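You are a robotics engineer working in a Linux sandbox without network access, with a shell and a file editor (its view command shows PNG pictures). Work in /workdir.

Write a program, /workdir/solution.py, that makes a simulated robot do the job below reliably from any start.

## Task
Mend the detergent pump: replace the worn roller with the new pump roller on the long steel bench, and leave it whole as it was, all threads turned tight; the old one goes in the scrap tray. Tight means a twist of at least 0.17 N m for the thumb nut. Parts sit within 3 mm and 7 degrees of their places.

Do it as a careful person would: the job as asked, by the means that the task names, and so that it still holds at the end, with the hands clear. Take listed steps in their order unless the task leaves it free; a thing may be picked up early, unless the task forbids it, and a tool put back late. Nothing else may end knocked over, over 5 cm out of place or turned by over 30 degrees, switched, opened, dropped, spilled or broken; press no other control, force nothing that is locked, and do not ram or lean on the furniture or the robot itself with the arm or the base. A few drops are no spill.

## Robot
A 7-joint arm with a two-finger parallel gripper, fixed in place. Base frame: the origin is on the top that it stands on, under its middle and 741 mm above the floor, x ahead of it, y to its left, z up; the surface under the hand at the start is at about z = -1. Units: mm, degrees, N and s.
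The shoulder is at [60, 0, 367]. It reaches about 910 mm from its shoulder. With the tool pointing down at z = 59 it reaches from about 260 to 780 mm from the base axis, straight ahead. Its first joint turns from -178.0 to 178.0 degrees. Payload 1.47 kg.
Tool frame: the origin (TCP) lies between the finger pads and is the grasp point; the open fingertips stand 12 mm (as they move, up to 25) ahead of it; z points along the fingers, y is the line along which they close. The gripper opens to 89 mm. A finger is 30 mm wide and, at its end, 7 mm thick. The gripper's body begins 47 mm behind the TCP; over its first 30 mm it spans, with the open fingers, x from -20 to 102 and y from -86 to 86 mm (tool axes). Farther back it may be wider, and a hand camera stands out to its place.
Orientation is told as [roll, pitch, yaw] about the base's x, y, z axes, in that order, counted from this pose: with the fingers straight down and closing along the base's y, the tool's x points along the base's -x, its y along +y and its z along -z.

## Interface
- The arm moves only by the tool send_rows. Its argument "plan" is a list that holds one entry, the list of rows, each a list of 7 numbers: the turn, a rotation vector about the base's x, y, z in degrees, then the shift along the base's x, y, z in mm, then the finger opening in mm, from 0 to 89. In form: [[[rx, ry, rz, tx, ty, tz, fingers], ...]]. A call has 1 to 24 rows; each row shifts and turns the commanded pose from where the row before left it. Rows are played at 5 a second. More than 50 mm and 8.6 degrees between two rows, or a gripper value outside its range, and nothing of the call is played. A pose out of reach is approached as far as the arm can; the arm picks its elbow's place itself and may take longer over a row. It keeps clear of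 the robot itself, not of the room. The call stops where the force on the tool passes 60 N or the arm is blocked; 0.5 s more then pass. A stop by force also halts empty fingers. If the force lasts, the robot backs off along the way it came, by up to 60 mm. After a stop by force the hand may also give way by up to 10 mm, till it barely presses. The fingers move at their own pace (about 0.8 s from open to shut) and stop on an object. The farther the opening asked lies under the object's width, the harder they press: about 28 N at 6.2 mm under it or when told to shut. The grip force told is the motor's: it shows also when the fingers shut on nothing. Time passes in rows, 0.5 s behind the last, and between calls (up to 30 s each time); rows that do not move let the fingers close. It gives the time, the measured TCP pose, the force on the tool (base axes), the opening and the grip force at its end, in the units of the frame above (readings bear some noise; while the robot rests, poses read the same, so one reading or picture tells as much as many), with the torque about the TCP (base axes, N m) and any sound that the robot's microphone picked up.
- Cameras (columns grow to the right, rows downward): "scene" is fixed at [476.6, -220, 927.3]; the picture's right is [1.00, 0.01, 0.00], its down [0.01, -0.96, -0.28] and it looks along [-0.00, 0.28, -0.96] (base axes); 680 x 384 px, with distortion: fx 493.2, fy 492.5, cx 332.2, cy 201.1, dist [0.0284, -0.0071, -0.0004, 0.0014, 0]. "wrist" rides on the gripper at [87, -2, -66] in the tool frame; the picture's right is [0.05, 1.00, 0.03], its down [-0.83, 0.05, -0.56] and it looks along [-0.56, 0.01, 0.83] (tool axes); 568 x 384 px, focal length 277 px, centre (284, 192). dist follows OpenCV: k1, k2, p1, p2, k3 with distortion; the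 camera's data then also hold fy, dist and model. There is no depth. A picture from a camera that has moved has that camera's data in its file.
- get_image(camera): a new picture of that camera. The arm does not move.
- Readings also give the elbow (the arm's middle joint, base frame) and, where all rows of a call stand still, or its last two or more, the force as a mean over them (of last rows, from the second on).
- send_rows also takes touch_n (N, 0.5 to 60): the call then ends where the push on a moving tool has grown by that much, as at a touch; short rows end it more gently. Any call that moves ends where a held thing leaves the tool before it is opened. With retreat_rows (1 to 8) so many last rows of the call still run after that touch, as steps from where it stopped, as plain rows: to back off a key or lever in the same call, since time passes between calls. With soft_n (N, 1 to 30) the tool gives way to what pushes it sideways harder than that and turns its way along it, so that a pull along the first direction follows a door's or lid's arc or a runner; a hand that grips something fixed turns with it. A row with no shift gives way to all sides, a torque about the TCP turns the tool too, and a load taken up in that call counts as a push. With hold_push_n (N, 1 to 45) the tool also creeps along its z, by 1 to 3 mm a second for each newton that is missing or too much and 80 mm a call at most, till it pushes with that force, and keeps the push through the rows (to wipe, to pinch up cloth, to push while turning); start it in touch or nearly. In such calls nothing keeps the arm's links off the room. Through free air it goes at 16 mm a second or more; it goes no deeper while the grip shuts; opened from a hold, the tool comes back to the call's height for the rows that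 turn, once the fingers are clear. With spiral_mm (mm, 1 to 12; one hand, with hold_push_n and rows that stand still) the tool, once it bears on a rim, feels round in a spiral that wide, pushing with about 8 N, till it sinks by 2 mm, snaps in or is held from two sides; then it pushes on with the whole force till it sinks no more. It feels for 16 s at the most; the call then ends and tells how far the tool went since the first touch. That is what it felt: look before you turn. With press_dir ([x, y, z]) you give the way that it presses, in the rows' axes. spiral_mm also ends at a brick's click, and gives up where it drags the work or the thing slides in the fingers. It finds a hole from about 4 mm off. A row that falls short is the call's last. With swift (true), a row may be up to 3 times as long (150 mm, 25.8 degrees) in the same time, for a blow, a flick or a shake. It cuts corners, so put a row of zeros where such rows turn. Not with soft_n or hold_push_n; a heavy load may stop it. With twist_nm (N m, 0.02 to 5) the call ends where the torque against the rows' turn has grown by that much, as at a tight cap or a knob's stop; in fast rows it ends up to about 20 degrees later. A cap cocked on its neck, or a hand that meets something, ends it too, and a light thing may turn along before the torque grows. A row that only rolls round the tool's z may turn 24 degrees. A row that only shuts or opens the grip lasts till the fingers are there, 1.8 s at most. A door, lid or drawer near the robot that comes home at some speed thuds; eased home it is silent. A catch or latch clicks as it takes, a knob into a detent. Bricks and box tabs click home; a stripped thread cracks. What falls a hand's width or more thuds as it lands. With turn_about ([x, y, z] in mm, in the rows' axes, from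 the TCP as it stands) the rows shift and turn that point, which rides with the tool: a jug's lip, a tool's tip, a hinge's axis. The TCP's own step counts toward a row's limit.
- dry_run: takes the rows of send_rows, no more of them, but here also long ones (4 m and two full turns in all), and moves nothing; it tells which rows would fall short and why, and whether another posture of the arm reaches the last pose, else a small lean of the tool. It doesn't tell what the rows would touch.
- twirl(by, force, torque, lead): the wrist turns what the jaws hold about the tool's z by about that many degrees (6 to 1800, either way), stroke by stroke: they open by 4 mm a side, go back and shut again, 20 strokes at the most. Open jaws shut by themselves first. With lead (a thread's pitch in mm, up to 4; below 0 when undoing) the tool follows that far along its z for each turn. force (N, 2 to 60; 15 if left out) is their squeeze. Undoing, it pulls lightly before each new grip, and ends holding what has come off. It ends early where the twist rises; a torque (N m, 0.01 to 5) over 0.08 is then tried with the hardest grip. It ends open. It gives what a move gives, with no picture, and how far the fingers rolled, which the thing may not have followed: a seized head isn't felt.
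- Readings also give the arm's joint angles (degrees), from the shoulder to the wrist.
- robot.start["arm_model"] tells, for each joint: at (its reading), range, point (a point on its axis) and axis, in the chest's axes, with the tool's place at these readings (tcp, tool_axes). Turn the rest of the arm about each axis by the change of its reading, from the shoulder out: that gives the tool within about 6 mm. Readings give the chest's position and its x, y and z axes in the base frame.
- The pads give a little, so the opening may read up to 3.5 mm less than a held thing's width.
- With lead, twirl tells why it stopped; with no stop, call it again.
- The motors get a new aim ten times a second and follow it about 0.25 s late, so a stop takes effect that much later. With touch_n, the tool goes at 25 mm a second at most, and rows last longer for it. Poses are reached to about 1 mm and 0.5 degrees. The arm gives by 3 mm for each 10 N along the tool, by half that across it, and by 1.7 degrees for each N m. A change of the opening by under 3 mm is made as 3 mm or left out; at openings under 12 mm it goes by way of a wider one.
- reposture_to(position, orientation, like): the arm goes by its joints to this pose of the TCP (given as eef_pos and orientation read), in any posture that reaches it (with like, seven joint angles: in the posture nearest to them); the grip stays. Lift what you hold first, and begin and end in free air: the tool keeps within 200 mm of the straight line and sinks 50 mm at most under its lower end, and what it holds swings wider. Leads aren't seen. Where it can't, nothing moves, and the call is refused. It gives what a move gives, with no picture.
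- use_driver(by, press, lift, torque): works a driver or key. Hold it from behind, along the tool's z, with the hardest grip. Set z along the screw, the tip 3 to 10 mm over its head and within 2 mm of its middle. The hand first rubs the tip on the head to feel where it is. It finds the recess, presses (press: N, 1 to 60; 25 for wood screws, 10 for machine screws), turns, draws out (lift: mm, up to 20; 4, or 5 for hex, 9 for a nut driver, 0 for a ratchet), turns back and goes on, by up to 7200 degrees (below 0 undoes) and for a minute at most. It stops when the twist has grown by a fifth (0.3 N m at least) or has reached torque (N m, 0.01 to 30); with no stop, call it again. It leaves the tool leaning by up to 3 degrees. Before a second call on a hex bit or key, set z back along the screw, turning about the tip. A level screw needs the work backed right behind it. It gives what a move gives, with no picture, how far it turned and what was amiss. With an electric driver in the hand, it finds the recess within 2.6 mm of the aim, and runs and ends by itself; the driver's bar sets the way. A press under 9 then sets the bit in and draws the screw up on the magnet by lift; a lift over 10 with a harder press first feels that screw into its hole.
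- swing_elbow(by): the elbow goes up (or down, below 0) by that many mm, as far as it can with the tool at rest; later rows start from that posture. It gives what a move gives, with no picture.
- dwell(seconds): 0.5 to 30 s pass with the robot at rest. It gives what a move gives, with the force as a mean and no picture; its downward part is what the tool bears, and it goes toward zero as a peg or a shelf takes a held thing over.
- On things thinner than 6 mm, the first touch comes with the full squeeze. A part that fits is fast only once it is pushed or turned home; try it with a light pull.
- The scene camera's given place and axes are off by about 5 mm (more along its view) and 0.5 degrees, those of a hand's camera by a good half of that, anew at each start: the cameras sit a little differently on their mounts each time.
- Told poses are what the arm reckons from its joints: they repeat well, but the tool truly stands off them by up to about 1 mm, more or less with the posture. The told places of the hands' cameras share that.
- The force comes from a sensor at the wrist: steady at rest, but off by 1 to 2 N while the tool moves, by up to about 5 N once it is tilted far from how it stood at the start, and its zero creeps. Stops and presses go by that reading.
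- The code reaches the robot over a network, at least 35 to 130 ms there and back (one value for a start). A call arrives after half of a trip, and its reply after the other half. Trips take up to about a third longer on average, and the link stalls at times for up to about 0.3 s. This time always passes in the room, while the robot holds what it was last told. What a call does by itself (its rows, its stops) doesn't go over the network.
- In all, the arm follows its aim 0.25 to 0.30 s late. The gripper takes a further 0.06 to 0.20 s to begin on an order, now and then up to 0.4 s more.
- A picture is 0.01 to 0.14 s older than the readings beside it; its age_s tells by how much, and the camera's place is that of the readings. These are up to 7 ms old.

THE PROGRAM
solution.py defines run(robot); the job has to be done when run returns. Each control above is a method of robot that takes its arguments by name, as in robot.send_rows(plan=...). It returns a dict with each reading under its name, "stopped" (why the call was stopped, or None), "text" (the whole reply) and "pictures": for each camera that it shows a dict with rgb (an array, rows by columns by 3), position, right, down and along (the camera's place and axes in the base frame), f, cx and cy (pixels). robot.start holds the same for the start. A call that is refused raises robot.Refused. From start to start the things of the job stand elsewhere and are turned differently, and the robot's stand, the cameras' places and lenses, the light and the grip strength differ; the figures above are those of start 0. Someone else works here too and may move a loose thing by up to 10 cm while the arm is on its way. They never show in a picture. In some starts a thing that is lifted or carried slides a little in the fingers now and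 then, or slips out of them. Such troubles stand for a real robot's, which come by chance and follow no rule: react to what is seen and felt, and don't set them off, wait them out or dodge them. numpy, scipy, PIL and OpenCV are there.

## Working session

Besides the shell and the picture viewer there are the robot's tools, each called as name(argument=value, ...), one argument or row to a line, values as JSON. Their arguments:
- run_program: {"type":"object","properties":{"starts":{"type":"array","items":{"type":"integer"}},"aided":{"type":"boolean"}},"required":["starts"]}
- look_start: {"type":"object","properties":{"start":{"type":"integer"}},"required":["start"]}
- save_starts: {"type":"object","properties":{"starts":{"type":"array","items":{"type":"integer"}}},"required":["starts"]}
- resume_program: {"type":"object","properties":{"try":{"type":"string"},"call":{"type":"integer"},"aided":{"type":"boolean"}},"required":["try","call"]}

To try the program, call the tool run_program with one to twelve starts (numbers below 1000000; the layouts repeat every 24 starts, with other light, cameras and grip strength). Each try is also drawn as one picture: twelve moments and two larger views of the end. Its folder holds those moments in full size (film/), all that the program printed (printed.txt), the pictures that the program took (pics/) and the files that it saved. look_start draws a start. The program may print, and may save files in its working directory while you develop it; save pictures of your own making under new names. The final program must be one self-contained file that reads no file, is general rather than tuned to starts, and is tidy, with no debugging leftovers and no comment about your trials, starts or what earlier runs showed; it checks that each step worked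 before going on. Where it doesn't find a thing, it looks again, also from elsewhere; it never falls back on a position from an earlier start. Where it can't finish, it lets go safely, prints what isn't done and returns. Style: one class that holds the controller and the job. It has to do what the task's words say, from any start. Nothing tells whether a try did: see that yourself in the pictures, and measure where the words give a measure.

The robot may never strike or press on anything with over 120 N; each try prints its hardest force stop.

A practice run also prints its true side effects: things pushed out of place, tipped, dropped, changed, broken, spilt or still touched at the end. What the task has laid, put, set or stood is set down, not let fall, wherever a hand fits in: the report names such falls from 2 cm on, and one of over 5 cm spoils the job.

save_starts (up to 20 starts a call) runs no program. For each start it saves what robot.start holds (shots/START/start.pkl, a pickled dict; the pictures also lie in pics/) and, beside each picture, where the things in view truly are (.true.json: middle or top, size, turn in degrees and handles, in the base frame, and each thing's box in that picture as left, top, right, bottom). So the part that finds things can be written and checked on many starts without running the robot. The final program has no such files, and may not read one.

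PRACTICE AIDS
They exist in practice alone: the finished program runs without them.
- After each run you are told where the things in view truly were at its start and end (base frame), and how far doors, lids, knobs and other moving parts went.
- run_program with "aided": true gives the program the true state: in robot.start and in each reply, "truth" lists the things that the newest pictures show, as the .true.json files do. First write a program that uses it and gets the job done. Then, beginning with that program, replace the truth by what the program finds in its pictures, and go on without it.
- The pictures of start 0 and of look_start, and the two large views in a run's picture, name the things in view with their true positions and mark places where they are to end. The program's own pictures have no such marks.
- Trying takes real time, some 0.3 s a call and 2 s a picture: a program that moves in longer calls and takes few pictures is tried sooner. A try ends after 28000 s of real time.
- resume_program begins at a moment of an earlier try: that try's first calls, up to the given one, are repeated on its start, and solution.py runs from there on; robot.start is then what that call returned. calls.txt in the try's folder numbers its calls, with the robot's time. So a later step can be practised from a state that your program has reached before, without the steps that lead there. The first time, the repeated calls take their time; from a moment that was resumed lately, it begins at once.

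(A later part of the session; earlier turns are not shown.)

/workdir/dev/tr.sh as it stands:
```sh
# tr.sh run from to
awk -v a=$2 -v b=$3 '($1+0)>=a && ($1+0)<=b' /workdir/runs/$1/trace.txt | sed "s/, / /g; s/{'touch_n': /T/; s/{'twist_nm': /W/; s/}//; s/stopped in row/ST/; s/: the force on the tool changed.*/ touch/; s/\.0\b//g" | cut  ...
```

```bash
cd /workdir; sh dev/tr.sh 012_start4 458 478; echo; sh dev/tr.sh 012_start9 360 384
```

```text
458 pic [115.5 523.1 145] [0 0 -105.4] 23.5
459 t692 n2 [0 1.6 0.4 -9.3] 0 T6 > [116.9 523.7 136.2] e [-0 0 -0.2] o [0 0 -105.5] F [0 0.8 -0.5] T 0.01 g 23.5 j 31 
460 t693 n2 [0 0.2 -0.2 -7.5] 0 T6 > [116.9 524 129.4] e [-0.2 0.5 0.5] o [0 0 -105.4] F [0.1 0.5 -0.4] T 0 g 23.5 j 31 
461 t694 n1 [0 0.2 -0.5 -4.7] 0 T6 > [117.7 522.6 124] e [0.4 -0.4 -0.2] o [0 -0.1 -105.5] F [0.1 0.6 -0.3] T 0.01 g 23.5 j 31 
462 t695 n7 [0 0 0 -7.7] 0 T3 > [117 523.2 121.7] e [-0.3 0.2 5.2] o [0 0 -105.4] F [-1.1 3.2 -3.1] T -0.01 g 23.5 j 32 ST 4 touch
463 t697 n6 [0 0 0 -6.8] 0 T6 > [117.4 523.3 121.7] e [0.1 0.3 6.8] o [0 0 -105.5] F [-0.3 0.5 0.2] T 0.01 g 23.5 j 32 ST 5 touch
464 t698 n2 [0 0 0 6] 0  > [117.3 523.2 127.5] e [-0 0.2 -0.2] o [0 0 -105.4] F [0.1 0.6 -0.4] T 0.01 g 23.5 j 31 
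465 t699 n1 [0 1 0.3 -2.8] 0 T6 > [118.5 522.9 125.3] e [0.2 -0.4 0.4] o [0 0 -105.5] F [0.1 0.6 -0.7] T 0.01 g 23.5 j 31 
466 t700 n7 [0 0 0 -7.7] 0 T3 > [118 523.7 122.4] e [-0.3 0.4 5.2] o [0.1 0 -105.5] F [0 2.3 -1.4] T 0 g 23.5 j 32 ST 3 touch
467 t702 n7 [0 0 0 -7.5] 0 T6 > [118 523.8 122.4] e [-0.3 0.5 7.5] o [0.1 0 -105.5] F [-0.1 0.9 0.2] T 0 g 23.5 j 32 ST 5 touch
468 t703 n2 [0 0 0 5.3] 0  > [117.7 523.6 127.5] e [-0.6 0.3 -0.2] o [0 0 -105.4] F [0.1 0.4 -0.3] T 0.02 g 23.5 j 31 
469 t703 n1 [0 0 0.9 -2.8] 0 T6 > [118 524.5 125] e [-0.3 0.3 0.1] o [0 -0.1 -105.5] F [0.3 0.7 -0.6] T 0.01 g 23.5 j 31 
470 t705 n7 [0 0 0 -7.7] 0 T3 > [118 524.1 122.3] e [-0.3 -0.1 5.1] o [0 0 -105.5] F [-0.3 0.6 0] T -0.01 g 23.5 j 31 ST 4 touch
471 t706 n7 [0 0 0 -7.4] 0 T6 > [118 524.1 122.3] e [-0.3 -0.1 7.4] o [0 0 -105.5] F [-0.1 0.4 0.1] T -0.01 g 23.5 j 31 ST 4 touch
472 t707 n2 [0 0 0 5.4] 0  > [118.2 524.1 127.5] e [-0.1 -0.1 -0.2] o [0 0 -105.4] F [0.1 0.5 -0.6] T 0.02 g 23.5 j 31 
473 t708 n1 [0 -1.7 0.4 -2.8] 0 T6 > [116.5 524.6 125.2] e [-0.1 0 0.3] o [0 0 -105.5] F [0.1 0.8 -0.4] T 0 g 23.5 j 31 
474 t709 n7 [0 0 0 -7.7] 0 T3 > [117.5 525.2 123] e [0.9 0.6 5.8] o [0 0 -105.5] F [0.1 0.9 -0.2] T 0.02 g 23.1 j 31 ST 3 touch
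475 t711 n7 [0 0 0 -8.1] 0 T6 > [117.3 525.2 123] e [0.7 0.6 8.1] o [0 0 -105.4] F [0.7 1.5 0.3] T 0.01 g 23.1 j 31 ST 5 touch
476 t712 n2 [0 0 0 4.7] 0  > [116.2 524.1 127.8] e [-0.4 -0.5 0.1] o [0 0 -105.4] F [-0.1 0.7 -0.3] T 0.02 g 23.1 j 31 
477 t713 n1 [0 -0.3 -0.6 -3.1] 0 T6 > [116.4 525.3 125.3] e [0.1 1.3 0.7] o [-0.2 0 -105.5] F [0.4 0.7 -0.6] T 0.01 g 23.5 j 31 ST 1 touch
478 t714 n2 [0 0 0 0] 0  > [116.3 525.1 125.8] e [-0.1 0.9 0.3] o [-0.2 0.2 -105.5] F [0.5 3.2 -1.1] T 0.01 g 23.5 j 31 

360 pic [78.6 590.4 160.2] [0 0 -123.6] 25.7
361 t513 n3 [0 0.6 -0.2 -11.3] 0 T6 > [79.4 590.3 148.8] e [0 0 -0.4] o [0 0 -123.7] F [-0.1 -0.4 0.2] T 0 g 25.7 j 40 
362 t514 n2 [0 -0.2 -0.1 -6.9] 0 T6 > [79.4 590.2 141.9] e [0.2 0 -0.4] o [0 0 -123.7] F [0.4 -0.2 0.4] T 0 g 25.7 j 40 
363 t515 n1 [0 -0.2 0 -4] 0 T6 > [79.2 590.6 137.7] e [0.2 0.4 -0.6] o [0 0 -123.7] F [0.2 -0.4 0.6] T -0.01 g 25.7 j 40 
364 t516 n7 [0 0 0 -8.2] 0 T3 > [78.8 589.9 134.5] e [-0.2 -0.3 4.4] o [0 0 -123.6] F [0 0.1 0.6] T -0.01 g 25.7 j 40 ST 5 touch
365 t518 n6 [0 0 0 -6.9] 0 T6 > [78.8 589.9 134.5] e [-0.2 -0.3 6.9] o [0 0 -123.6] F [0 0 0.8] T 0 g 25.7 j 40 ST 5 touch
366 t519 n2 [0 0 0 6.4] 0  > [78.9 590 140.7] e [-0.1 -0.2 -0.2] o [0 0 -123.6] F [0.4 -0.5 -0.4] T 0 g 25.7 j 40 
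367 t520 n1 [0 1.5 0.2 -2.8] 0 T6 > [80.8 590.5 138.3] e [0.3 0.1 0.2] o [0 0 -123.7] F [0.2 -0.2 0] T -0.01 g 25.7 j 40 
368 t521 n7 [0 0 0 -8.2] 0 T3 > [80.2 590.7 136] e [-0.3 0.3 6.1] o [0 0 -123.7] F [-0.2 -0.6 0.5] T 0 g 26 j 40 ST 4 touch
369 t523 n7 [0 0 0 -8.4] 0 T6 > [80.2 590.7 136] e [-0.3 0.3 8.4] o [0 0 -123.7] F [-0.3 -0.5 0.9] T 0 g 26 j 40 ST 4 touch
370 t524 n2 [0 0 0 4.9] 0  > [80.4 590.3 136] e [-0.1 -0.1 -4.9] o [0 0.1 -123.7] F [-0.3 4.4 -8.3] T 0.01 g 26 j 40 
371 t524 n1 [0 -0.6 0.9 1.9] 0 T6 > [80.5 590 136] e [0.6 -1.3 -6.8] o [0 -0.1 -123.7] F [0.3 3.4 -10] T 0.01 g 26 j 40 
372 t526 n7 [0 0 0 -8.2] 0 T3 > [80.6 590 136] e [0.7 -1.3 1.4] o [0 -0.1 -123.7] F [0.9 -6 0.3] T 0.01 g 26 j 40 ST 5 touch
373 t527 n7 [0 0 0 -8.4] 0 T6 > [80.6 590 136] e [0.7 -1.3 8.4] o [0 -0.2 -123.7] F [0.7 -6.3 0.3] T -0.01 g 26 j 40 ST 4 touch
374 t528 n2 [0 0 0 4.9] 0  > [80.5 590.1 136.1] e [0.6 -1.2 -4.8] o [0 -0.1 -123.7] F [1.1 -1.2 -10.7] T -0.01 g 26 j 40 
375 t529 n1 [0 -1.9 1.1 1.8] 0 T6 > [78.1 592.9 138.4] e [0.1 0.5 -4.3] o [0.1 0 -123.7] F [1.8 0.3 -11.7] T -0.02 g 26 j 40 
376 t531 n7 [0 0 0 -8.2] 0 T3 > [77.5 592.1 136.1] e [-0.5 -0.3 1.6] o [0.1 0 -123.6] F [-0.2 -0.5 0.2] T 0 g 26 j 40 ST 7 touch
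377 t532 n8 [0 0 0 -8.5] 0 T6 > [77.5 592.1 136.1] e [-0.5 -0.3 8.5] o [0.1 0 -123.6] F [0.1 -0.5 0.3] T 0 g 26 j 40 ST 4 touch
378 t534 n2 [0 0 0 4.8] 0  > [78 592.7 140.9] e [0 0.3 0] o [0 0 -123.7] F [0.1 0.2 0.4] T -0.01 g 26 j 40 
379 t534 n1 [0 0 -2.5 -3] 0 T6 > [76.9 591.1 138.4] e [-1.1 1.2 0.5] o [0 0.1 -123.6] F [-1.2 1.6 0.2] T 0 g 26.4 j 40 
380 t536 n7 [0 0 0 -8.2] 0 T3 > [77.6 590.5 137.5] e [-0.4 0.6 7.8] o [-0.2 0.1 -123.6] F [-0.3 0.3 0.8] T 0 g 26 j 40 ST 3 touch
381 t537 n9 [0 0 0 -9.9] 0 T6 > [77.7 590.5 137.5] e [-0.3 0.6 9.9] o [-0.3 0 -123.7] F [-0.4 0.1 1] T -0.01 g 26 j 40 ST 5 touch
382 t538 n1 [0 0 0 3.4] 0  > [78.6 590.3 140.5] e [0.6 0.4 -0.4] o [-0.1 0.1 -123.7] F [0 0.1 0.2] T -0.02 g 26 j 40 
383 t539 n1 [0 0 -1.2 -2.6] 0 T6 > [77.3 589.4 138.9] e [-0.7 0.7 0.6] o [-0.3 0.1 -123.6] F [-0.4 0.4 0.8] T -0.01 g 26 j 40 ST 1 touch
384 t540 n2 [0 0 0 0] 0  > [77.1 589.4 139] e [-0.9 0.3 -0.1] o [0 0.2 -123.6] F [-2 1.2 0.2] T -0.01 g 26 j 40 
```

```bash
cd /workdir; for s in 1 2 3 4 9 16 20 22; do echo == $s; grep  "^MISHAP\|^seat\|^pushed\|^twist\|^tighten\|^nut top\|^truth\|^off after" runs/012_start$s/log.txt | head -24| cut -c1-120; done
```

```text
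== 1
off after 2322.0 @101
off after 2064.0 @149
seat new roller [-0.28, 0.32, 26.86] [0.0, 0.0, 0.0] @242
pushed [-0.18, 0.02, 0.06] [0.2, 0.0, 0.5] @244
seat retainer [0.2, -0.07, 4.9] [-0.1, 0.2, 0.7] @271
pushed [0.1, -0.17, 4.8] [-0.4, 0.0, 0.6] @272
seat retainer [1.3, 0.23, 5.8] [-0.2, 0.2, 0.5] @275
pushed [1.2, 0.13, 5.6] [-0.3, 0.0, 0.2] @276
seat retainer [0.9, 1.13, 5.9] [0.0, -0.2, 0.5] @279
pushed [0.8, 1.03, 5.8] [-0.3, -0.2, 0.2] @280
seat retainer [-0.4, 1.33, 5.5] [0.0, 0.2, 0.3] @283
pushed [-0.4, 1.23, 5.4] [-0.2, 0.1, 0.5] @284
seat retainer [-0.7, 0.13, -0.1] [0.1, 0.1, 0.7] @287
seat cover [0.65, 0.11, 0.4] [0.3, 0.4, 0.1] @314
seat thumb nut [-0.42, -0.53, 5.85] [-0.1, 0.0, 0.3] @340
pushed [-0.42, -0.53, 5.85] [-0.2, 0.0, 0.7] @341
twist stop after 2215.61 @384
tighten [0.09, 0.09, 0.16, 0.11, 0.15, 0.24, 0.31] [-3.1, -3.6, 9.8] @394
nut top [0.33, -0.34, -1.2] @399
seat thumb nut [-1.05, -2.45, 4.85] [-1.6, -3.1, 1.4] @420
twist stop after 2294.21 @467
tighten [0.09, 0.11, 0.17, 0.19, 0.19, 0.23, 0.23, 0.27] [0.6, -1.4, 5.5] @479
nut top [0.66, 0.3, -1.3] @484
== 2
off after 2064.0 @95
off after 1806.0 @139
seat new roller [0.35, 0.43, 28.46] [-0.4, 0.4, 0.8] @233
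pushed [0.25, 0.53, 28.36] [-0.2, 0.5, 0.4] @234
seat new roller [0.85, -0.77, 29.76] [-0.1, 0.0, 0.7] @237
pushed [0.75, -0.67, 29.56] [0.0, 0.1, 0.6] @238
seat new roller [0.75, 0.93, 28.36] [0.0, -0.4, 0.6] @241
pushed [0.35, 0.93, 28.06] [-0.2, 0.3, 0.9] @242
seat new roller [-0.05, 0.93, 27.96] [0.0, 0.1, 0.6] @245
pushed [-0.25, 1.03, 27.66] [-0.2, 0.4, 0.2] @246
seat new roller [-1.15, -0.07, 28.76] [0.1, 0.2, 0.7] @249
pushed [-1.05, 0.13, 28.56] [0.1, 0.4, 0.6] @250
seat new roller [-0.25, -0.77, 29.66] [-0.1, 0.5, 0.6] @253
pushed [-0.25, -0.87, 29.76] [0.0, 0.4, 0.5] @254
seat new roller [0.35, -0.87, 29.66] [-0.1, 0.1, 0.9] @257
pushed [0.35, -0.87, 29.66] [-0.1, 0.1, 0.6] @258
seat new roller [2.15, -1.07, 29.86] [0.4, 0.1, 1.2] @261
pushed [2.05, -0.87, 29.86] [0.5, -0.2, 0.6] @262
seat new roller [0.55, 1.53, 28.46] [-0.2, 0.3, 0.8] @265
pushed [0.71, 1.42, 28.46] [-0.5, -0.2, 1.0] @266
seat new roller [-0.67, 1.42, -0.74] [0.4, -0.1, 1.1] @270
seat retainer [0.03, -0.16, 0.5] [0.0, -0.2, 1.1] @297
seat cover [0.96, -0.04, 0.2] [0.2, -0.2, 1.1] @324
seat thumb nut [-0.66, 0.47, 4.43] [0.2, 0.4, 0.7] @350
== 3
off after 1548.0 @89
off after 1806.0 @131
seat new roller [-0.01, 0.1, 28.83] [-0.1, 0.0, 0.1] @225
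pushed [-0.11, 0.0, 28.63] [-0.1, -0.3, 0.1] @226
seat new roller [0.79, -0.2, 29.03] [-0.2, 0.2, 0.4] @229
pushed [0.89, -0.2, 29.13] [-0.4, -0.2, 0.5] @230
seat new roller [0.39, 0.8, 29.83] [-0.1, -0.1, 0.0] @233
pushed [0.29, 0.8, 29.83] [-0.1, -0.2, 0.2] @234
seat new roller [-0.71, 0.8, 29.73] [0.1, 0.0, 0.2] @237
pushed [-0.81, 0.7, 29.53] [-0.1, 0.0, 0.4] @238
seat new roller [-0.8, 0.02, 29.32] [0.4, -0.2, 0.0] @241
pushed [-0.41, 0.0, 29.03] [0.2, -0.7, 0.3] @242
seat new roller [-0.2, -0.48, 0.02] [0.1, 0.2, 0.3] @246
seat retainer [-0.17, -0.59, 4.3] [-0.3, 0.2, -0.3] @273
pushed [-0.46, -0.37, -0.2] [0.1, -0.2, 0.6] @274
seat cover [0.13, 0.59, 0.0] [-0.4, 0.3, -0.1] @301
seat thumb nut [-1.11, -0.21, 5.9] [-1.2, -1.7, 0.7] @327
pushed [-0.8, -0.19, 6.1] [-0.1, -0.7, 0.3] @328
seat thumb nut [1.2, 0.91, 6.8] [-0.3, -0.3, 0.3] @331
pushed [1.3, 0.61, 6.8] [-0.1, -0.3, 0.5] @332
seat thumb nut [0.9, 1.11, 7.0] [-0.2, 0.0, 0.3] @335
pushed [0.9, 1.11, 7.0] [-0.2, -0.2, 0.1] @336
seat thumb nut [-1.1, 0.21, 6.4] [-0.2, -0.1, -0.1] @339
pushed [-1.3, 0.31, 6.5] [-0.5, -0.2, 0.2] @340
== 4
off after 2064.0 @102
off after 2838.0 @161
seat new roller [0.15, 0.66, 0.27] [0.2, 0.2, 0.1] @256
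seat retainer [0.41, 0.16, 5.2] [0.4, -0.5, 0.6] @283
pushed [0.21, 0.16, 5.1] [0.3, -0.2, -0.2] @284
seat retainer [0.81, 0.06, 5.3] [-0.2, -0.1, -0.2] @287
pushed [0.61, 0.06, 5.1] [0.0, -0.4, 0.3] @288
seat retainer [0.21, 0.76, 5.2] [0.2, 0.2, -0.3] @291
pushed [0.11, 0.66, 5.2] [0.2, 0.3, -0.2] @292
seat retainer [-0.79, 1.16, 5.9] [0.3, 0.0, 0.2] @295
pushed [-0.79, 1.06, 5.8] [0.1, -0.1, 0.2] @296
seat retainer [-0.69, -0.14, 4.3] [0.4, 0.0, 0.1] @299
pushed [-0.69, -0.34, 4.1] [0.2, 0.0, -0.1] @300
seat retainer [-0.69, -0.64, -0.1] [0.1, 0.3, 0.3] @303
seat cover [-0.31, 0.98, 0.42] [0.2, 0.2, 0.0] @350
seat thumb nut [-0.63, -2.7, 3.76] [-0.3, -1.6, -1.7] @376
twist stop after 2620.7 @428
tighten [0.17, 0.12, 0.18, 0.26, 0.32] [1.7, -5.9, 12.4] @436
nut top [-0.03, -0.55, -1.47] @441
seat thumb nut [-0.06, -0.27, 6.47] [-1.1, 3.2, -3.1] @462
pushed [0.34, -0.17, 6.47] [-0.3, 0.5, 0.2] @463
seat thumb nut [0.96, 0.22, 7.17] [0.0, 2.3, -1.4] @466
pushed [0.96, 0.32, 7.17] [-0.1, 0.9, 0.2] @467
seat thumb nut [0.94, 0.63, 7.07] [-0.3, 0.6, 0.0] @470
== 9
off after 2322.0 @104
off after 2580.0 @159
seat new roller [-0.12, 0.05, 0.05] [0.2, -0.1, 0.5] @254
seat retainer [0.05, -0.03, 0.2] [0.0, -0.5, 1.2] @281
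MISHAP cover the arm did not get where it should (stopped in row 4: the held thing left the tool; the commanded pose is 
truth [('pump cover', [254.0, 565.0, 34.0], 0)] @303
seat cover [0.21, 0.76, -0.11] [0.1, -0.5, 1.4] @330
seat thumb nut [-0.38, -0.29, 6.55] [0.0, 0.1, 0.6] @364
pushed [-0.38, -0.29, 6.55] [0.0, 0.0, 0.8] @365
seat thumb nut [1.02, 0.51, 8.05] [-0.2, -0.6, 0.5] @368
pushed [1.02, 0.51, 8.05] [-0.3, -0.5, 0.9] @369
seat thumb nut [1.41, -0.21, 8.05] [0.9, -6.0, 0.3] @372
pushed [1.39, -0.23, 8.05] [0.7, -6.3, 0.3] @373
seat thumb nut [-1.67, 1.9, 8.15] [-0.2, -0.5, 0.2] @376
pushed [-1.67, 1.9, 8.15] [0.1, -0.5, 0.3] @377
seat thumb nut [-1.6, 0.35, 9.55] [-0.3, 0.3, 0.8] @380
pushed [-1.53, 0.34, 9.55] [-0.4, 0.1, 1.0] @381
MISHAP thumb nut something is in the way [77.3, 589.4, 138.9] 26.0 @383
truth [('thumb nut', [78.0, 588.0, 148.0], 3), ('thumb nut', [130.0, 498.0, 9.0], 0)] @386
seat thumb nut [-0.25, 0.04, 11.05] [0.1, -0.2, 0.6] @396
pushed [-0.25, 0.14, 11.05] [0.3, -0.2, 0.6] @397
seat thumb nut [1.65, 0.44, 11.15] [0.3, -0.2, 1.0] @400
pushed [1.65, 0.34, 11.15] [0.1, -0.3, 0.7] @401
seat thumb nut [0.73, 1.98, 11.16] [1.3, 2.9, -0.2] @404
== 16
off after 2580.0 @103
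off after 1806.0 @147
seat new roller [-0.3, 0.91, 0.17] [-1.0, -0.9, -0.4] @242
seat retainer [0.2, 0.1, 0.1] [-0.7, -0.7, -0.3] @269
seat cover [-0.19, 0.13, 0.1] [-0.9, -0.8, -0.3] @296
seat thumb nut [-1.09, -0.18, 5.29] [-1.0, -0.7, -0.3] @322
twist stop after 2344.6 @365
tighten [0.11, 0.12, 0.13, 0.16, 0.17, 0.17, 0.23, 0.21, 0.2, 0.3] [-3.1, -3.6, 7.4] @378
nut top [0.14, 0.41, -1.91] @383
seat thumb nut [0.11, 0.37, 5.98] [-1.2, -1.2, -1.0] @404
pushed [-1.11, -0.05, 5.39] [-1.3, -1.3, -0.4] @405
twist stop after 2337.61 @445
tighten [0.05, 0.08, 0.14, 0.07, 0.19, 0.25, 0.15, 0.2, 0.32] [-1.6, -5.5, 8.7] @458
nut top [1.01, -0.46, -1.71] @463
== 20
off after 2064.0 @96
off after 1548.0 @134
seat new roller [0.04, 0.42, 27.33] [0.1, -0.3, 0.5] @228
pushed [0.04, 0.32, 27.13] [0.3, -0.3, -0.3] @229
seat new roller [0.44, -0.08, 0.23] [0.1, 0.0, 0.5] @233
seat retainer [0.11, 0.5, 0.1] [0.2, 0.4, 0.1] @260
seat cover [0.59, 0.1, -0.3] [-0.2, 0.0, -0.1] @287
seat thumb nut [-0.44, -0.09, 6.18] [0.2, -0.4, 1.6] @315
pushed [-0.65, -0.81, 5.28] [0.8, -1.2, -1.1] @316
twist stop after 1959.0 @353
tighten [0.11, 0.09, 0.17, 0.17, 0.13, 0.05, 0.14, 0.22, 0.21, 0.28] [-1.9, -2.2, 6.3] @367
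nut top [-0.37, -0.5, -1.41] @372
seat thumb nut [-2.05, -0.18, 3.48] [-1.0, -0.1, -3.2] @394
twist stop after 1971.1 @435
tighten [0.11, 0.11, 0.18, 0.17, 0.24, 0.2, 0.28] [-1.5, -3.4, 8.9] @445
nut top [0.04, 0.21, -1.51] @450
== 22
off after 2322.0 @98
off after 2064.0 @143
seat new roller [-0.58, -0.12, 27.46] [0.3, 0.3, 0.6] @251
pushed [-0.17, -0.14, -0.04] [0.5, 0.7, 1.3] @253
seat retainer [0.49, -0.27, 5.09] [0.0, 1.0, 1.3] @289
pushed [0.49, -0.17, 4.99] [0.1, 0.9, 1.4] @290
seat retainer [1.1, -0.49, 5.59] [0.2, 0.9, 0.8] @293
pushed [1.09, -0.37, 5.49] [0.3, 0.9, 0.7] @294
seat retainer [0.7, 0.61, -0.01] [0.4, 1.0, 1.1] @297
seat cover [0.49, -0.66, 0.19] [0.3, 0.4, 1.3] @324
seat thumb nut [-1.06, 1.25, 4.86] [-1.0, 1.5, -2.8] @350
twist stop after 2317.51 @397
tighten [-0.03, 0.03, 0.14, 0.09, 0.08, 0.19, 0.18, 0.24, 0.35] [-0.6, 3.0, 7.1] @410
nut top [-0.03, -0.37, -1.01] @415
seat thumb nut [0.38, 0.41, 4.86] [0.3, 1.3, 0.7] @436
twist stop after 2195.51 @477
tighten [0.07, 0.04, 0.15, 0.19, 0.22, 0.21, 0.23, 0.29] [-0.7, 2.1, 6.8] @489
nut top [1.05, -0.6, -1.01] @494
```

```bash
cd /workdir; sh dev/tr.sh 012_start9 293 304; grep -n "see \|^over\|^grip" runs/012_start9/log.txt | cut -c1-150 | sed -n 8,40p; echo; grep "see \|^over\|^set" runs/012_start4/log.txt | cut -c1-150
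```

```text
293 t440 n2 [0 0 -0.4 -8.6] 31 T6 > [257.5 562.1 98.1] e [-0.2 0.4 0.1] o [-0.1 0 -123.3] F [0.3 -0.2 0.3] T 0 g 30.7 j 20 
294 t441 n3 [0 0.2 -0.3 -12.5] 31 T6 > [257.7 561.8 85.3] e [-0.2 0.4 -0.2] o [-0.1 0 -123.3] F [-0.1 0 0.7] T -0.01 g 30.7 j 20 
295 t442 n1 [0 0 0 -4.7] 31 T6 > [257.9 562.1 81] e [0 0.7 0.2] o [-0.1 0 -123.3] F [0.3 0.1 0.4] T -0.01 g 30.7 j 21 
296 t443 n1 [0 0 0 0] 0  > [257.9 562.1 80.8] e [0 0.7 0] o [-0.1 0 -123.3] F [0.3 -0.1 0.4] T -0.01 g 20.1 j 21 
297 t444 n1 [0 0 0 0] 0  > [257.9 562.1 80.8] e [0 0.7 0] o [-0.1 0 -123.3] F [0.1 -0.1 0.3] T 0 g 20.1 j 21 
298 pic [257.9 562.1 80.8] [-0.1 0 -123.3] 20.1
299 t446 n4 [0 0 0 10] 0 T30 > [257.4 561.7 90.6] e [-0.5 0.3 -0.2] o [-0.1 0 -123.3] F [0.3 -0.1 -0.9] T -0.01 g 20.1 j 20 
300 t447 n4 [0 0 0 116.4] 0  > [257.5 560.9 206.3] e [-0.4 -0.5 -0.9] o [-0.1 0 -123.3] F [-0.2 -0.1 0.1] T 0 g 0 j 19 ST 4: the held thing left the tool; the commanded pose is 
301 t448 n2 [0 0 0 0] 0  > [257.6 561.2 206.5] e [0.1 0.3 0.2] o [-0.1 0 -123.3] F [-0.2 0 0.3] T 0 g 0 j 19 
302 t450 n4 [0 0 0 35] 31  > [257.7 561.3 241.3] e [0.2 0.4 0] o [-0.1 0 -123.3] F [0.1 0.4 0.7] T 0 g 30.7 j 18 
303 pic [257.7 561.3 241.3] [-0.1 0 -123.3] 30.7
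304 t451 n1 [0 0 0 0] 31  > [257.6 561.3 241] e [0.1 0.4 -0.3] o [-0.1 0 -123.3] F [0 -0.1 0.5] T -0.01 g 30.7 j 18 
43:grip new roller 0.76 [0.19, -0.0, 11.79] free [0.41, 0.29, -0.29] 0.8 -0.0 @244
46:grip new roller 0.95 [0.32, 0.23, 11.79] free [-0.14, -0.27, -0.58] 0.46 0.0 @249
52:over retainer 0.81 [-0.05, 0.36, 0.0] 0.31 @264
53:grip retainer 0.82 [0.56, 0.0, 14.67] free [-0.01, 0.23, -0.2] -0.42 -0.09 @271
56:grip retainer 0.8 [0.43, 0.28, 14.67] free [0.73, -0.57, -1.04] -0.8 0.31 @276
62:over cover 0.85 [-0.03, -0.31, 0.0] 0.31 @291
63:grip cover 0.82 [-0.33, 0.0, 11.6] free [0.53, -0.25, 0.09] 0.29 -0.22 @298
67:see cover 0.78 [254.07, 565.48, 69.19] 71.89 @309
69:over cover 0.79 [-0.02, 0.28, 0.0] 0.09 @313
70:grip cover 0.79 [-0.21, 0.0, 12.11] free [-0.18, -0.08, 0.03] 0.1 0.26 @320
73:grip cover 0.68 [-0.41, -0.07, 12.11] free [0.18, 0.1, 0.02] 0.2 -0.39 @325
79:over thumb nut 0.0 [0.0, 0.0, 0.0] 0.0 @340
80:see thumb nut 1.0 [253.34, 386.85, 19.17] 0.0 @344
82:over thumb nut 1.0 [-0.09, -0.74, 0.0] 0.0 @348
83:grip thumb nut 0.85 [-0.04, -0.0, 11.63] free [0.35, -0.12, -0.49] -0.67 -0.0 @355
86:grip thumb nut 0.8 [-0.18, -0.16, 11.63] free [0.15, -0.01, -0.43] -0.45 -0.0 @360
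101:grip thumb nut 0.79 [-0.45, -0.16, 11.63] free [0.91, -0.3, 1.55] -0.74 0.0 @392

see new roller 0.92 [53.84, 285.45, 16.34] -0.0 @60
set thumb nut [-0.68, 0.71, -0.85] @109
set thumb nut [-1.14, -0.37, -2.26] @168
set cover [0.24, 0.23, 2.48] @187
set retainer [0.34, 0.02, -0.41] @206
set worn roller [-0.23, 0.16, -1.18] @232
over new roller 0.74 [0.14, -0.14, 0.0] -0.0 @239
over retainer 0.75 [0.08, 0.03, 0.0] 0.11 @266
over cover 0.2 [0.97, 1.07, 0.0] 2.21 @313
see cover 0.47 [-20.25, 318.85, 59.32] 154.15 @317
see cover 0.56 [253.61, 492.66, 59.32] 48.19 @317
see cover 0.26 [95.68, 485.32, 59.32] 96.32 @317
see cover 0.22 [195.93, 338.67, 59.32] 20.0 @317
see cover 0.36 [127.13, 464.68, 59.32] 122.33 @317
see cover 0.26 [163.05, 538.65, 59.32] 34.02 @317
see cover 0.2 [555.03, 218.05, 59.32] 37.6 @317
see cover 0.16 [56.29, 193.1, 59.32] 145.51 @317
see cover 0.41 [253.58, 492.96, 59.32] 47.81 @320
see cover 0.2 [182.67, 339.89, 59.32] 19.39 @320
see cover 0.28 [555.61, 306.6, 59.32] 58.41 @320
see cover 0.24 [480.08, 192.39, 59.32] 61.66 @320
see cover 0.14 [239.87, 428.24, 59.32] 85.07 @320
see cover 0.15 [127.01, 195.48, 59.32] 58.6 @320
see cover 0.1 [62.99, 268.73, 59.32] 168.58 @320
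see cover 0.1 [122.14, 268.26, 59.32] 157.04 @320
see cover 0.41 [-12.18, 310.9, 59.32] 60.75 @323
see cover 0.47 [253.01, 492.57, 59.32] 2.23 @323
see cover 0.33 [44.75, 708.78, 59.32] 84.43 @323
see cover 0.46 [35.37, 657.7, 59.32] 93.97 @323
see cover 0.31 [98.57, 489.58, 59.32] 69.91 @323
see cover 0.28 [18.83, 686.18, 59.32] 170.48 @323
see cover 0.38 [112.76, 465.63, 59.32] 0.67 @323
see cover 0.37 [127.88, 465.56, 59.32] 168.2 @323
see cover 0.41 [253.55, 492.67, 59.32] 169.4 @323
see cover 0.35 [-20.53, 318.17, 59.32] 45.75 @323
see cover 0.0 [44.0, 705.44, 59.32] 0.52 @323
see cover 0.21 [36.17, 657.56, 59.32] 94.76 @323
see cover 0.27 [97.23, 490.63, 59.32] 85.8 @323
see cover 0.31 [128.09, 465.43, 59.32] 23.86 @323
see cover 0.0 [20.8, 684.87, 59.32] -0.28 @323
see cover 0.19 [1.4, 662.23, 59.32] 110.94 @323
see cover 0.36 [61.23, 360.26, 59.32] 86.66 @326
see cover 0.42 [253.79, 492.24, 59.32] 170.29 @326
see cover 0.24 [200.6, 303.64, 59.32] 61.09 @326
see cover 0.24 [-8.92, 286.04, 59.32] 45.05 @326
see cover 0.49 [42.68, 713.34, 59.32] 74.89 @326
see cover 0.39 [112.29, 465.24, 59.32] 70.71 @326
see cover 0.31 [128.77, 452.95, 59.32] 169.52 @326
see cover 0.28 [-35.2, 243.9, 59.32] 96.61 @326
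see cover 0.4 [253.61, 492.6, 59.32] 170.55 @326
see cover 0.23 [35.67, 656.81, 59.32] 87.12 @326
see cover 0.16 [43.28, 711.01, 59.32] 74.48 @326
see cover 0.2 [-19.7, 317.52, 59.32] 44.97 @326
see cover 0.29 [128.8, 460.42, 59.32] 119.38 @326
see cover 0.29 [111.82, 464.77, 59.32] 91.22 @326
see cover 0.28 [97.13, 490.77, 59.32] 86.0 @326
see cover 0.1 [22.63, 684.85, 59.32] 109.38 @326
see cover 0.35 [5.71, 321.83, 59.32] 152.84 @329
see cover 0.61 [253.53, 492.89, 59.32] 48.72 @329
over cover 0.62 [0.6, -0.13, 0.0] 0.3 @333
over thumb nut 0.97 [0.74, 0.78, 0.0] -0.0 @360
over thumb nut 0.97 [0.68, 1.42, 0.0] 0.0 @446
```

```bash
cd /workdir; for s in 1 2 3 16 20 22; do echo == $s; grep  "^over\|^grip new\|^grip ret\|^set\|^closed" runs/012_start$s/log.txt | tail -n +3 | cut -c1-130; done
```

```text
== 1
closed 0.88 [462.94, 362.83, -2.91] 28.26 0.9683 [0.59, 1.86, -1.65, -0.03, -0.1, 0.15] [0.38, 0.82] @60
set thumb nut [-0.12, -0.09, -0.32] @109
set thumb nut [0.62, 0.83, 0.18] @156
set cover [0.37, 1.1, 0.06] @175
grip retainer 0.69 [-0.73, -0.0, 15.73] free [0.43, 0.02, -0.7] 0.1 0.65 @188
set retainer [0.01, 0.16, -0.29] @194
set worn roller [1.33, 0.94, 0.43] @220
over new roller 0.83 [-0.65, -0.81, 0.0] -0.0 @226
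grip new roller 0.85 [0.41, -0.0, 11.84] free [-0.05, -0.0, 0.09] 0.82 0.0 @233
grip new roller 0.87 [0.4, 0.0, 11.84] free [0.0, -0.09, -0.0] 0.66 -0.0 @238
over retainer 0.84 [0.63, 0.11, 0.0] 0.15 @254
grip retainer 0.76 [0.85, 0.0, 14.73] free [-0.25, 0.0, -0.24] -0.46 0.01 @261
grip retainer 0.78 [0.45, 0.05, 14.73] free [0.31, -0.1, -0.65] 0.37 -0.22 @266
over cover 0.77 [-0.14, -0.06, 0.0] -0.07 @297
over thumb nut 1.0 [-0.21, -0.07, 0.0] 0.0 @324
over thumb nut 0.84 [0.37, 0.12, 0.0] -0.0 @404
== 2
closed 0.84 [264.14, -491.68, -1.66] 286.98 1.0269 [-1.85, 1.44, 2.87, -0.17, -0.12, -0.23] [0.26, 0.71] @62
set thumb nut [0.44, 0.34, 0.15] @102
set thumb nut [0.28, 0.29, -0.35] @146
set cover [0.05, -0.24, 0.04] @165
grip retainer 0.67 [-0.03, 0.0, 14.26] free [0.98, 0.06, -0.88] -0.02 0.32 @178
set retainer [0.18, -0.39, 0.06] @184
set worn roller [0.42, -0.7, -0.46] @210
over new roller 0.65 [-0.17, 0.04, 0.0] 0.0 @217
grip new roller 0.69 [0.65, -0.0, 11.84] free [0.1, -0.34, -0.31] 1.56 0.0 @224
grip new roller 0.89 [0.28, -0.32, 11.84] free [0.58, 0.51, -0.63] 1.0 -0.0 @229
over retainer 0.81 [0.14, -0.23, 0.0] -0.28 @280
grip retainer 0.8 [-0.63, -0.0, 14.86] free [-0.18, 0.34, -0.06] -0.43 0.39 @287
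grip retainer 0.77 [-0.81, 0.41, 14.86] free [0.8, -0.53, -0.66] -1.19 0.39 @292
over cover 0.78 [0.17, 0.19, 0.0] 0.08 @307
over thumb nut 1.0 [0.46, -0.82, 0.0] -0.0 @334
over thumb nut 1.0 [0.36, -0.9, 0.0] 0.0 @402
== 3
closed 0.87 [160.29, 595.55, -1.76] 46.02 1.0341 [-3.35, -0.48, 1.35, 0.03, -0.08, 0.3] [1.37, 0.67] @60
set thumb nut [0.25, -0.26, 0.7] @96
set thumb nut [-0.04, -1.21, -0.49] @138
set cover [0.43, 0.31, 0.05] @157
grip retainer 0.73 [-0.58, -0.0, 15.44] free [0.86, -0.11, -1.29] -0.21 0.19 @170
set retainer [0.44, 0.67, -0.44] @176
set worn roller [-0.03, 0.76, 0.63] @202
over new roller 0.84 [-0.61, -0.66, 0.0] -0.0 @209
grip new roller 0.79 [-0.07, -0.0, 11.97] free [-0.16, -0.02, -0.09] 1.07 0.0 @216
grip new roller 0.89 [-0.41, -0.02, 11.97] free [0.59, 0.31, -0.34] 0.82 0.0 @221
over retainer 0.77 [0.11, -0.34, 0.0] 0.24 @256
grip retainer 0.82 [0.75, -0.0, 13.54] free [0.47, 0.16, -0.7] -0.37 0.51 @263
grip retainer 0.82 [0.53, 0.27, 13.54] free [1.43, -0.32, -1.1] -0.15 -0.09 @268
over cover 0.73 [0.32, -0.34, 0.0] -0.15 @284
over thumb nut 0.96 [-0.14, 1.08, 0.0] 0.0 @311
over thumb nut 0.97 [0.62, 0.93, 0.0] 0.0 @399
== 16
closed 0.86 [394.65, 306.25, -3.16] 4.04 1.0332 [-1.75, -0.05, -4.22, -0.14, 0.2, 0.2] [0.25, 1.68] @60
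set thumb nut [0.36, -0.43, -1.5] @110
set thumb nut [-0.21, -0.05, -0.79] @154
set cover [-0.38, -0.06, 0.0] @173
grip retainer 0.83 [-0.26, -0.0, 13.72] free [0.98, -0.2, -1.14] -0.19 -0.05 @186
set retainer [0.68, -0.1, 0.19] @192
set worn roller [0.02, -0.01, 0.23] @218
over new roller 0.86 [0.52, 0.12, 0.0] -0.0 @225
grip new roller 0.84 [-0.0, -0.0, 11.59] free [0.35, -0.06, 0.36] 0.81 -0.0 @232
grip new roller 0.82 [0.71, -0.07, 11.59] free [0.17, -0.09, -0.06] 0.59 0.0 @237
over retainer 0.79 [0.13, 0.16, 0.0] 0.11 @252
grip retainer 0.83 [0.27, 0.0, 14.92] free [-0.06, 0.3, -0.28] -0.16 -0.06 @259
grip retainer 0.78 [-0.03, 0.31, 14.92] free [0.64, -0.49, -0.28] -0.33 -0.14 @264
over cover 0.75 [0.07, 0.31, 0.0] -0.08 @279
over thumb nut 0.97 [1.35, -0.15, 0.0] -0.0 @306
over thumb nut 0.99 [0.89, -1.19, 0.0] -0.0 @388
== 20
closed 0.86 [258.64, 236.19, -4.81] 14.68 0.971 [-0.39, 4.71, -4.82, -0.05, 0.13, 0.47] [0.25, 1.33] @60
set thumb nut [-0.19, -0.27, 0.16] @103
set thumb nut [0.63, 0.47, -0.04] @141
set cover [0.12, 0.71, 0.07] @161
grip retainer 0.83 [-0.4, 0.0, 15.49] free [0.53, 0.06, -1.19] 0.42 -0.05 @174
set retainer [-1.23, -0.01, -0.3] @180
set worn roller [0.37, -0.0, -0.23] @206
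over new roller 0.91 [-0.62, -0.2, 0.0] 0.0 @212
grip new roller 0.84 [0.17, -0.0, 12.48] free [-0.07, 0.21, 0.22] 1.16 0.0 @219
grip new roller 0.96 [0.31, 0.24, 12.48] free [0.24, -0.01, -0.09] 1.06 0.0 @224
over retainer 0.84 [0.53, 0.33, 0.0] 0.79 @243
grip retainer 0.71 [-0.11, 0.0, 14.79] free [-0.26, 0.12, -0.17] -0.29 0.17 @250
grip retainer 0.92 [-0.51, 0.1, 14.79] free [1.43, 0.04, -0.72] 0.34 0.07 @255
over cover 0.71 [-0.12, -0.21, 0.0] 0.36 @270
over thumb nut 1.0 [1.09, 0.52, 0.0] -0.0 @298
over thumb nut 1.0 [0.98, 0.31, 0.0] -0.0 @377
== 22
closed 0.87 [248.94, -528.1, -0.31] 277.96 1.0001 [-0.3, 0.49, 0.41, -0.27, 0.22, -0.02] [0.15, 0.82] @60
set thumb nut [0.14, -0.56, -0.32] @105
set thumb nut [0.45, -0.61, -0.03] @150
set cover [-0.18, -0.14, 0.01] @169
grip retainer 0.8 [1.21, -0.0, 15.2] free [0.74, 0.41, -1.03] 0.17 -0.17 @182
set retainer [0.27, 0.19, 0.0] @188
set worn roller [-0.06, -0.24, 0.01] @228
over new roller 0.88 [0.13, -0.03, 0.0] 0.0 @234
grip new roller 0.8 [-0.3, -0.0, 12.39] free [0.04, 0.17, -0.08] 0.96 0.0 @241
grip new roller 0.68 [-0.36, 0.17, 12.39] free [-1.52, -0.06, 0.21] -3.38 0.0 @247
over retainer 0.0 [0.0, 0.0, 0.0] 0.0 @263
over retainer 0.79 [-0.14, 0.03, 0.0] -0.03 @271
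grip retainer 0.75 [-0.19, -0.0, 14.71] free [-0.16, -0.09, -0.36] 0.2 0.32 @278
grip retainer 0.84 [-0.71, -0.14, 14.71] free [1.02, 0.22, -1.1] -0.05 -0.04 @284
over cover 0.78 [-0.18, 0.02, 0.0] 0.03 @307
over thumb nut 1.0 [-0.41, -0.28, 0.0] -0.0 @334
over thumb nut 1.0 [-0.46, -0.24, 0.0] 0.0 @420
```

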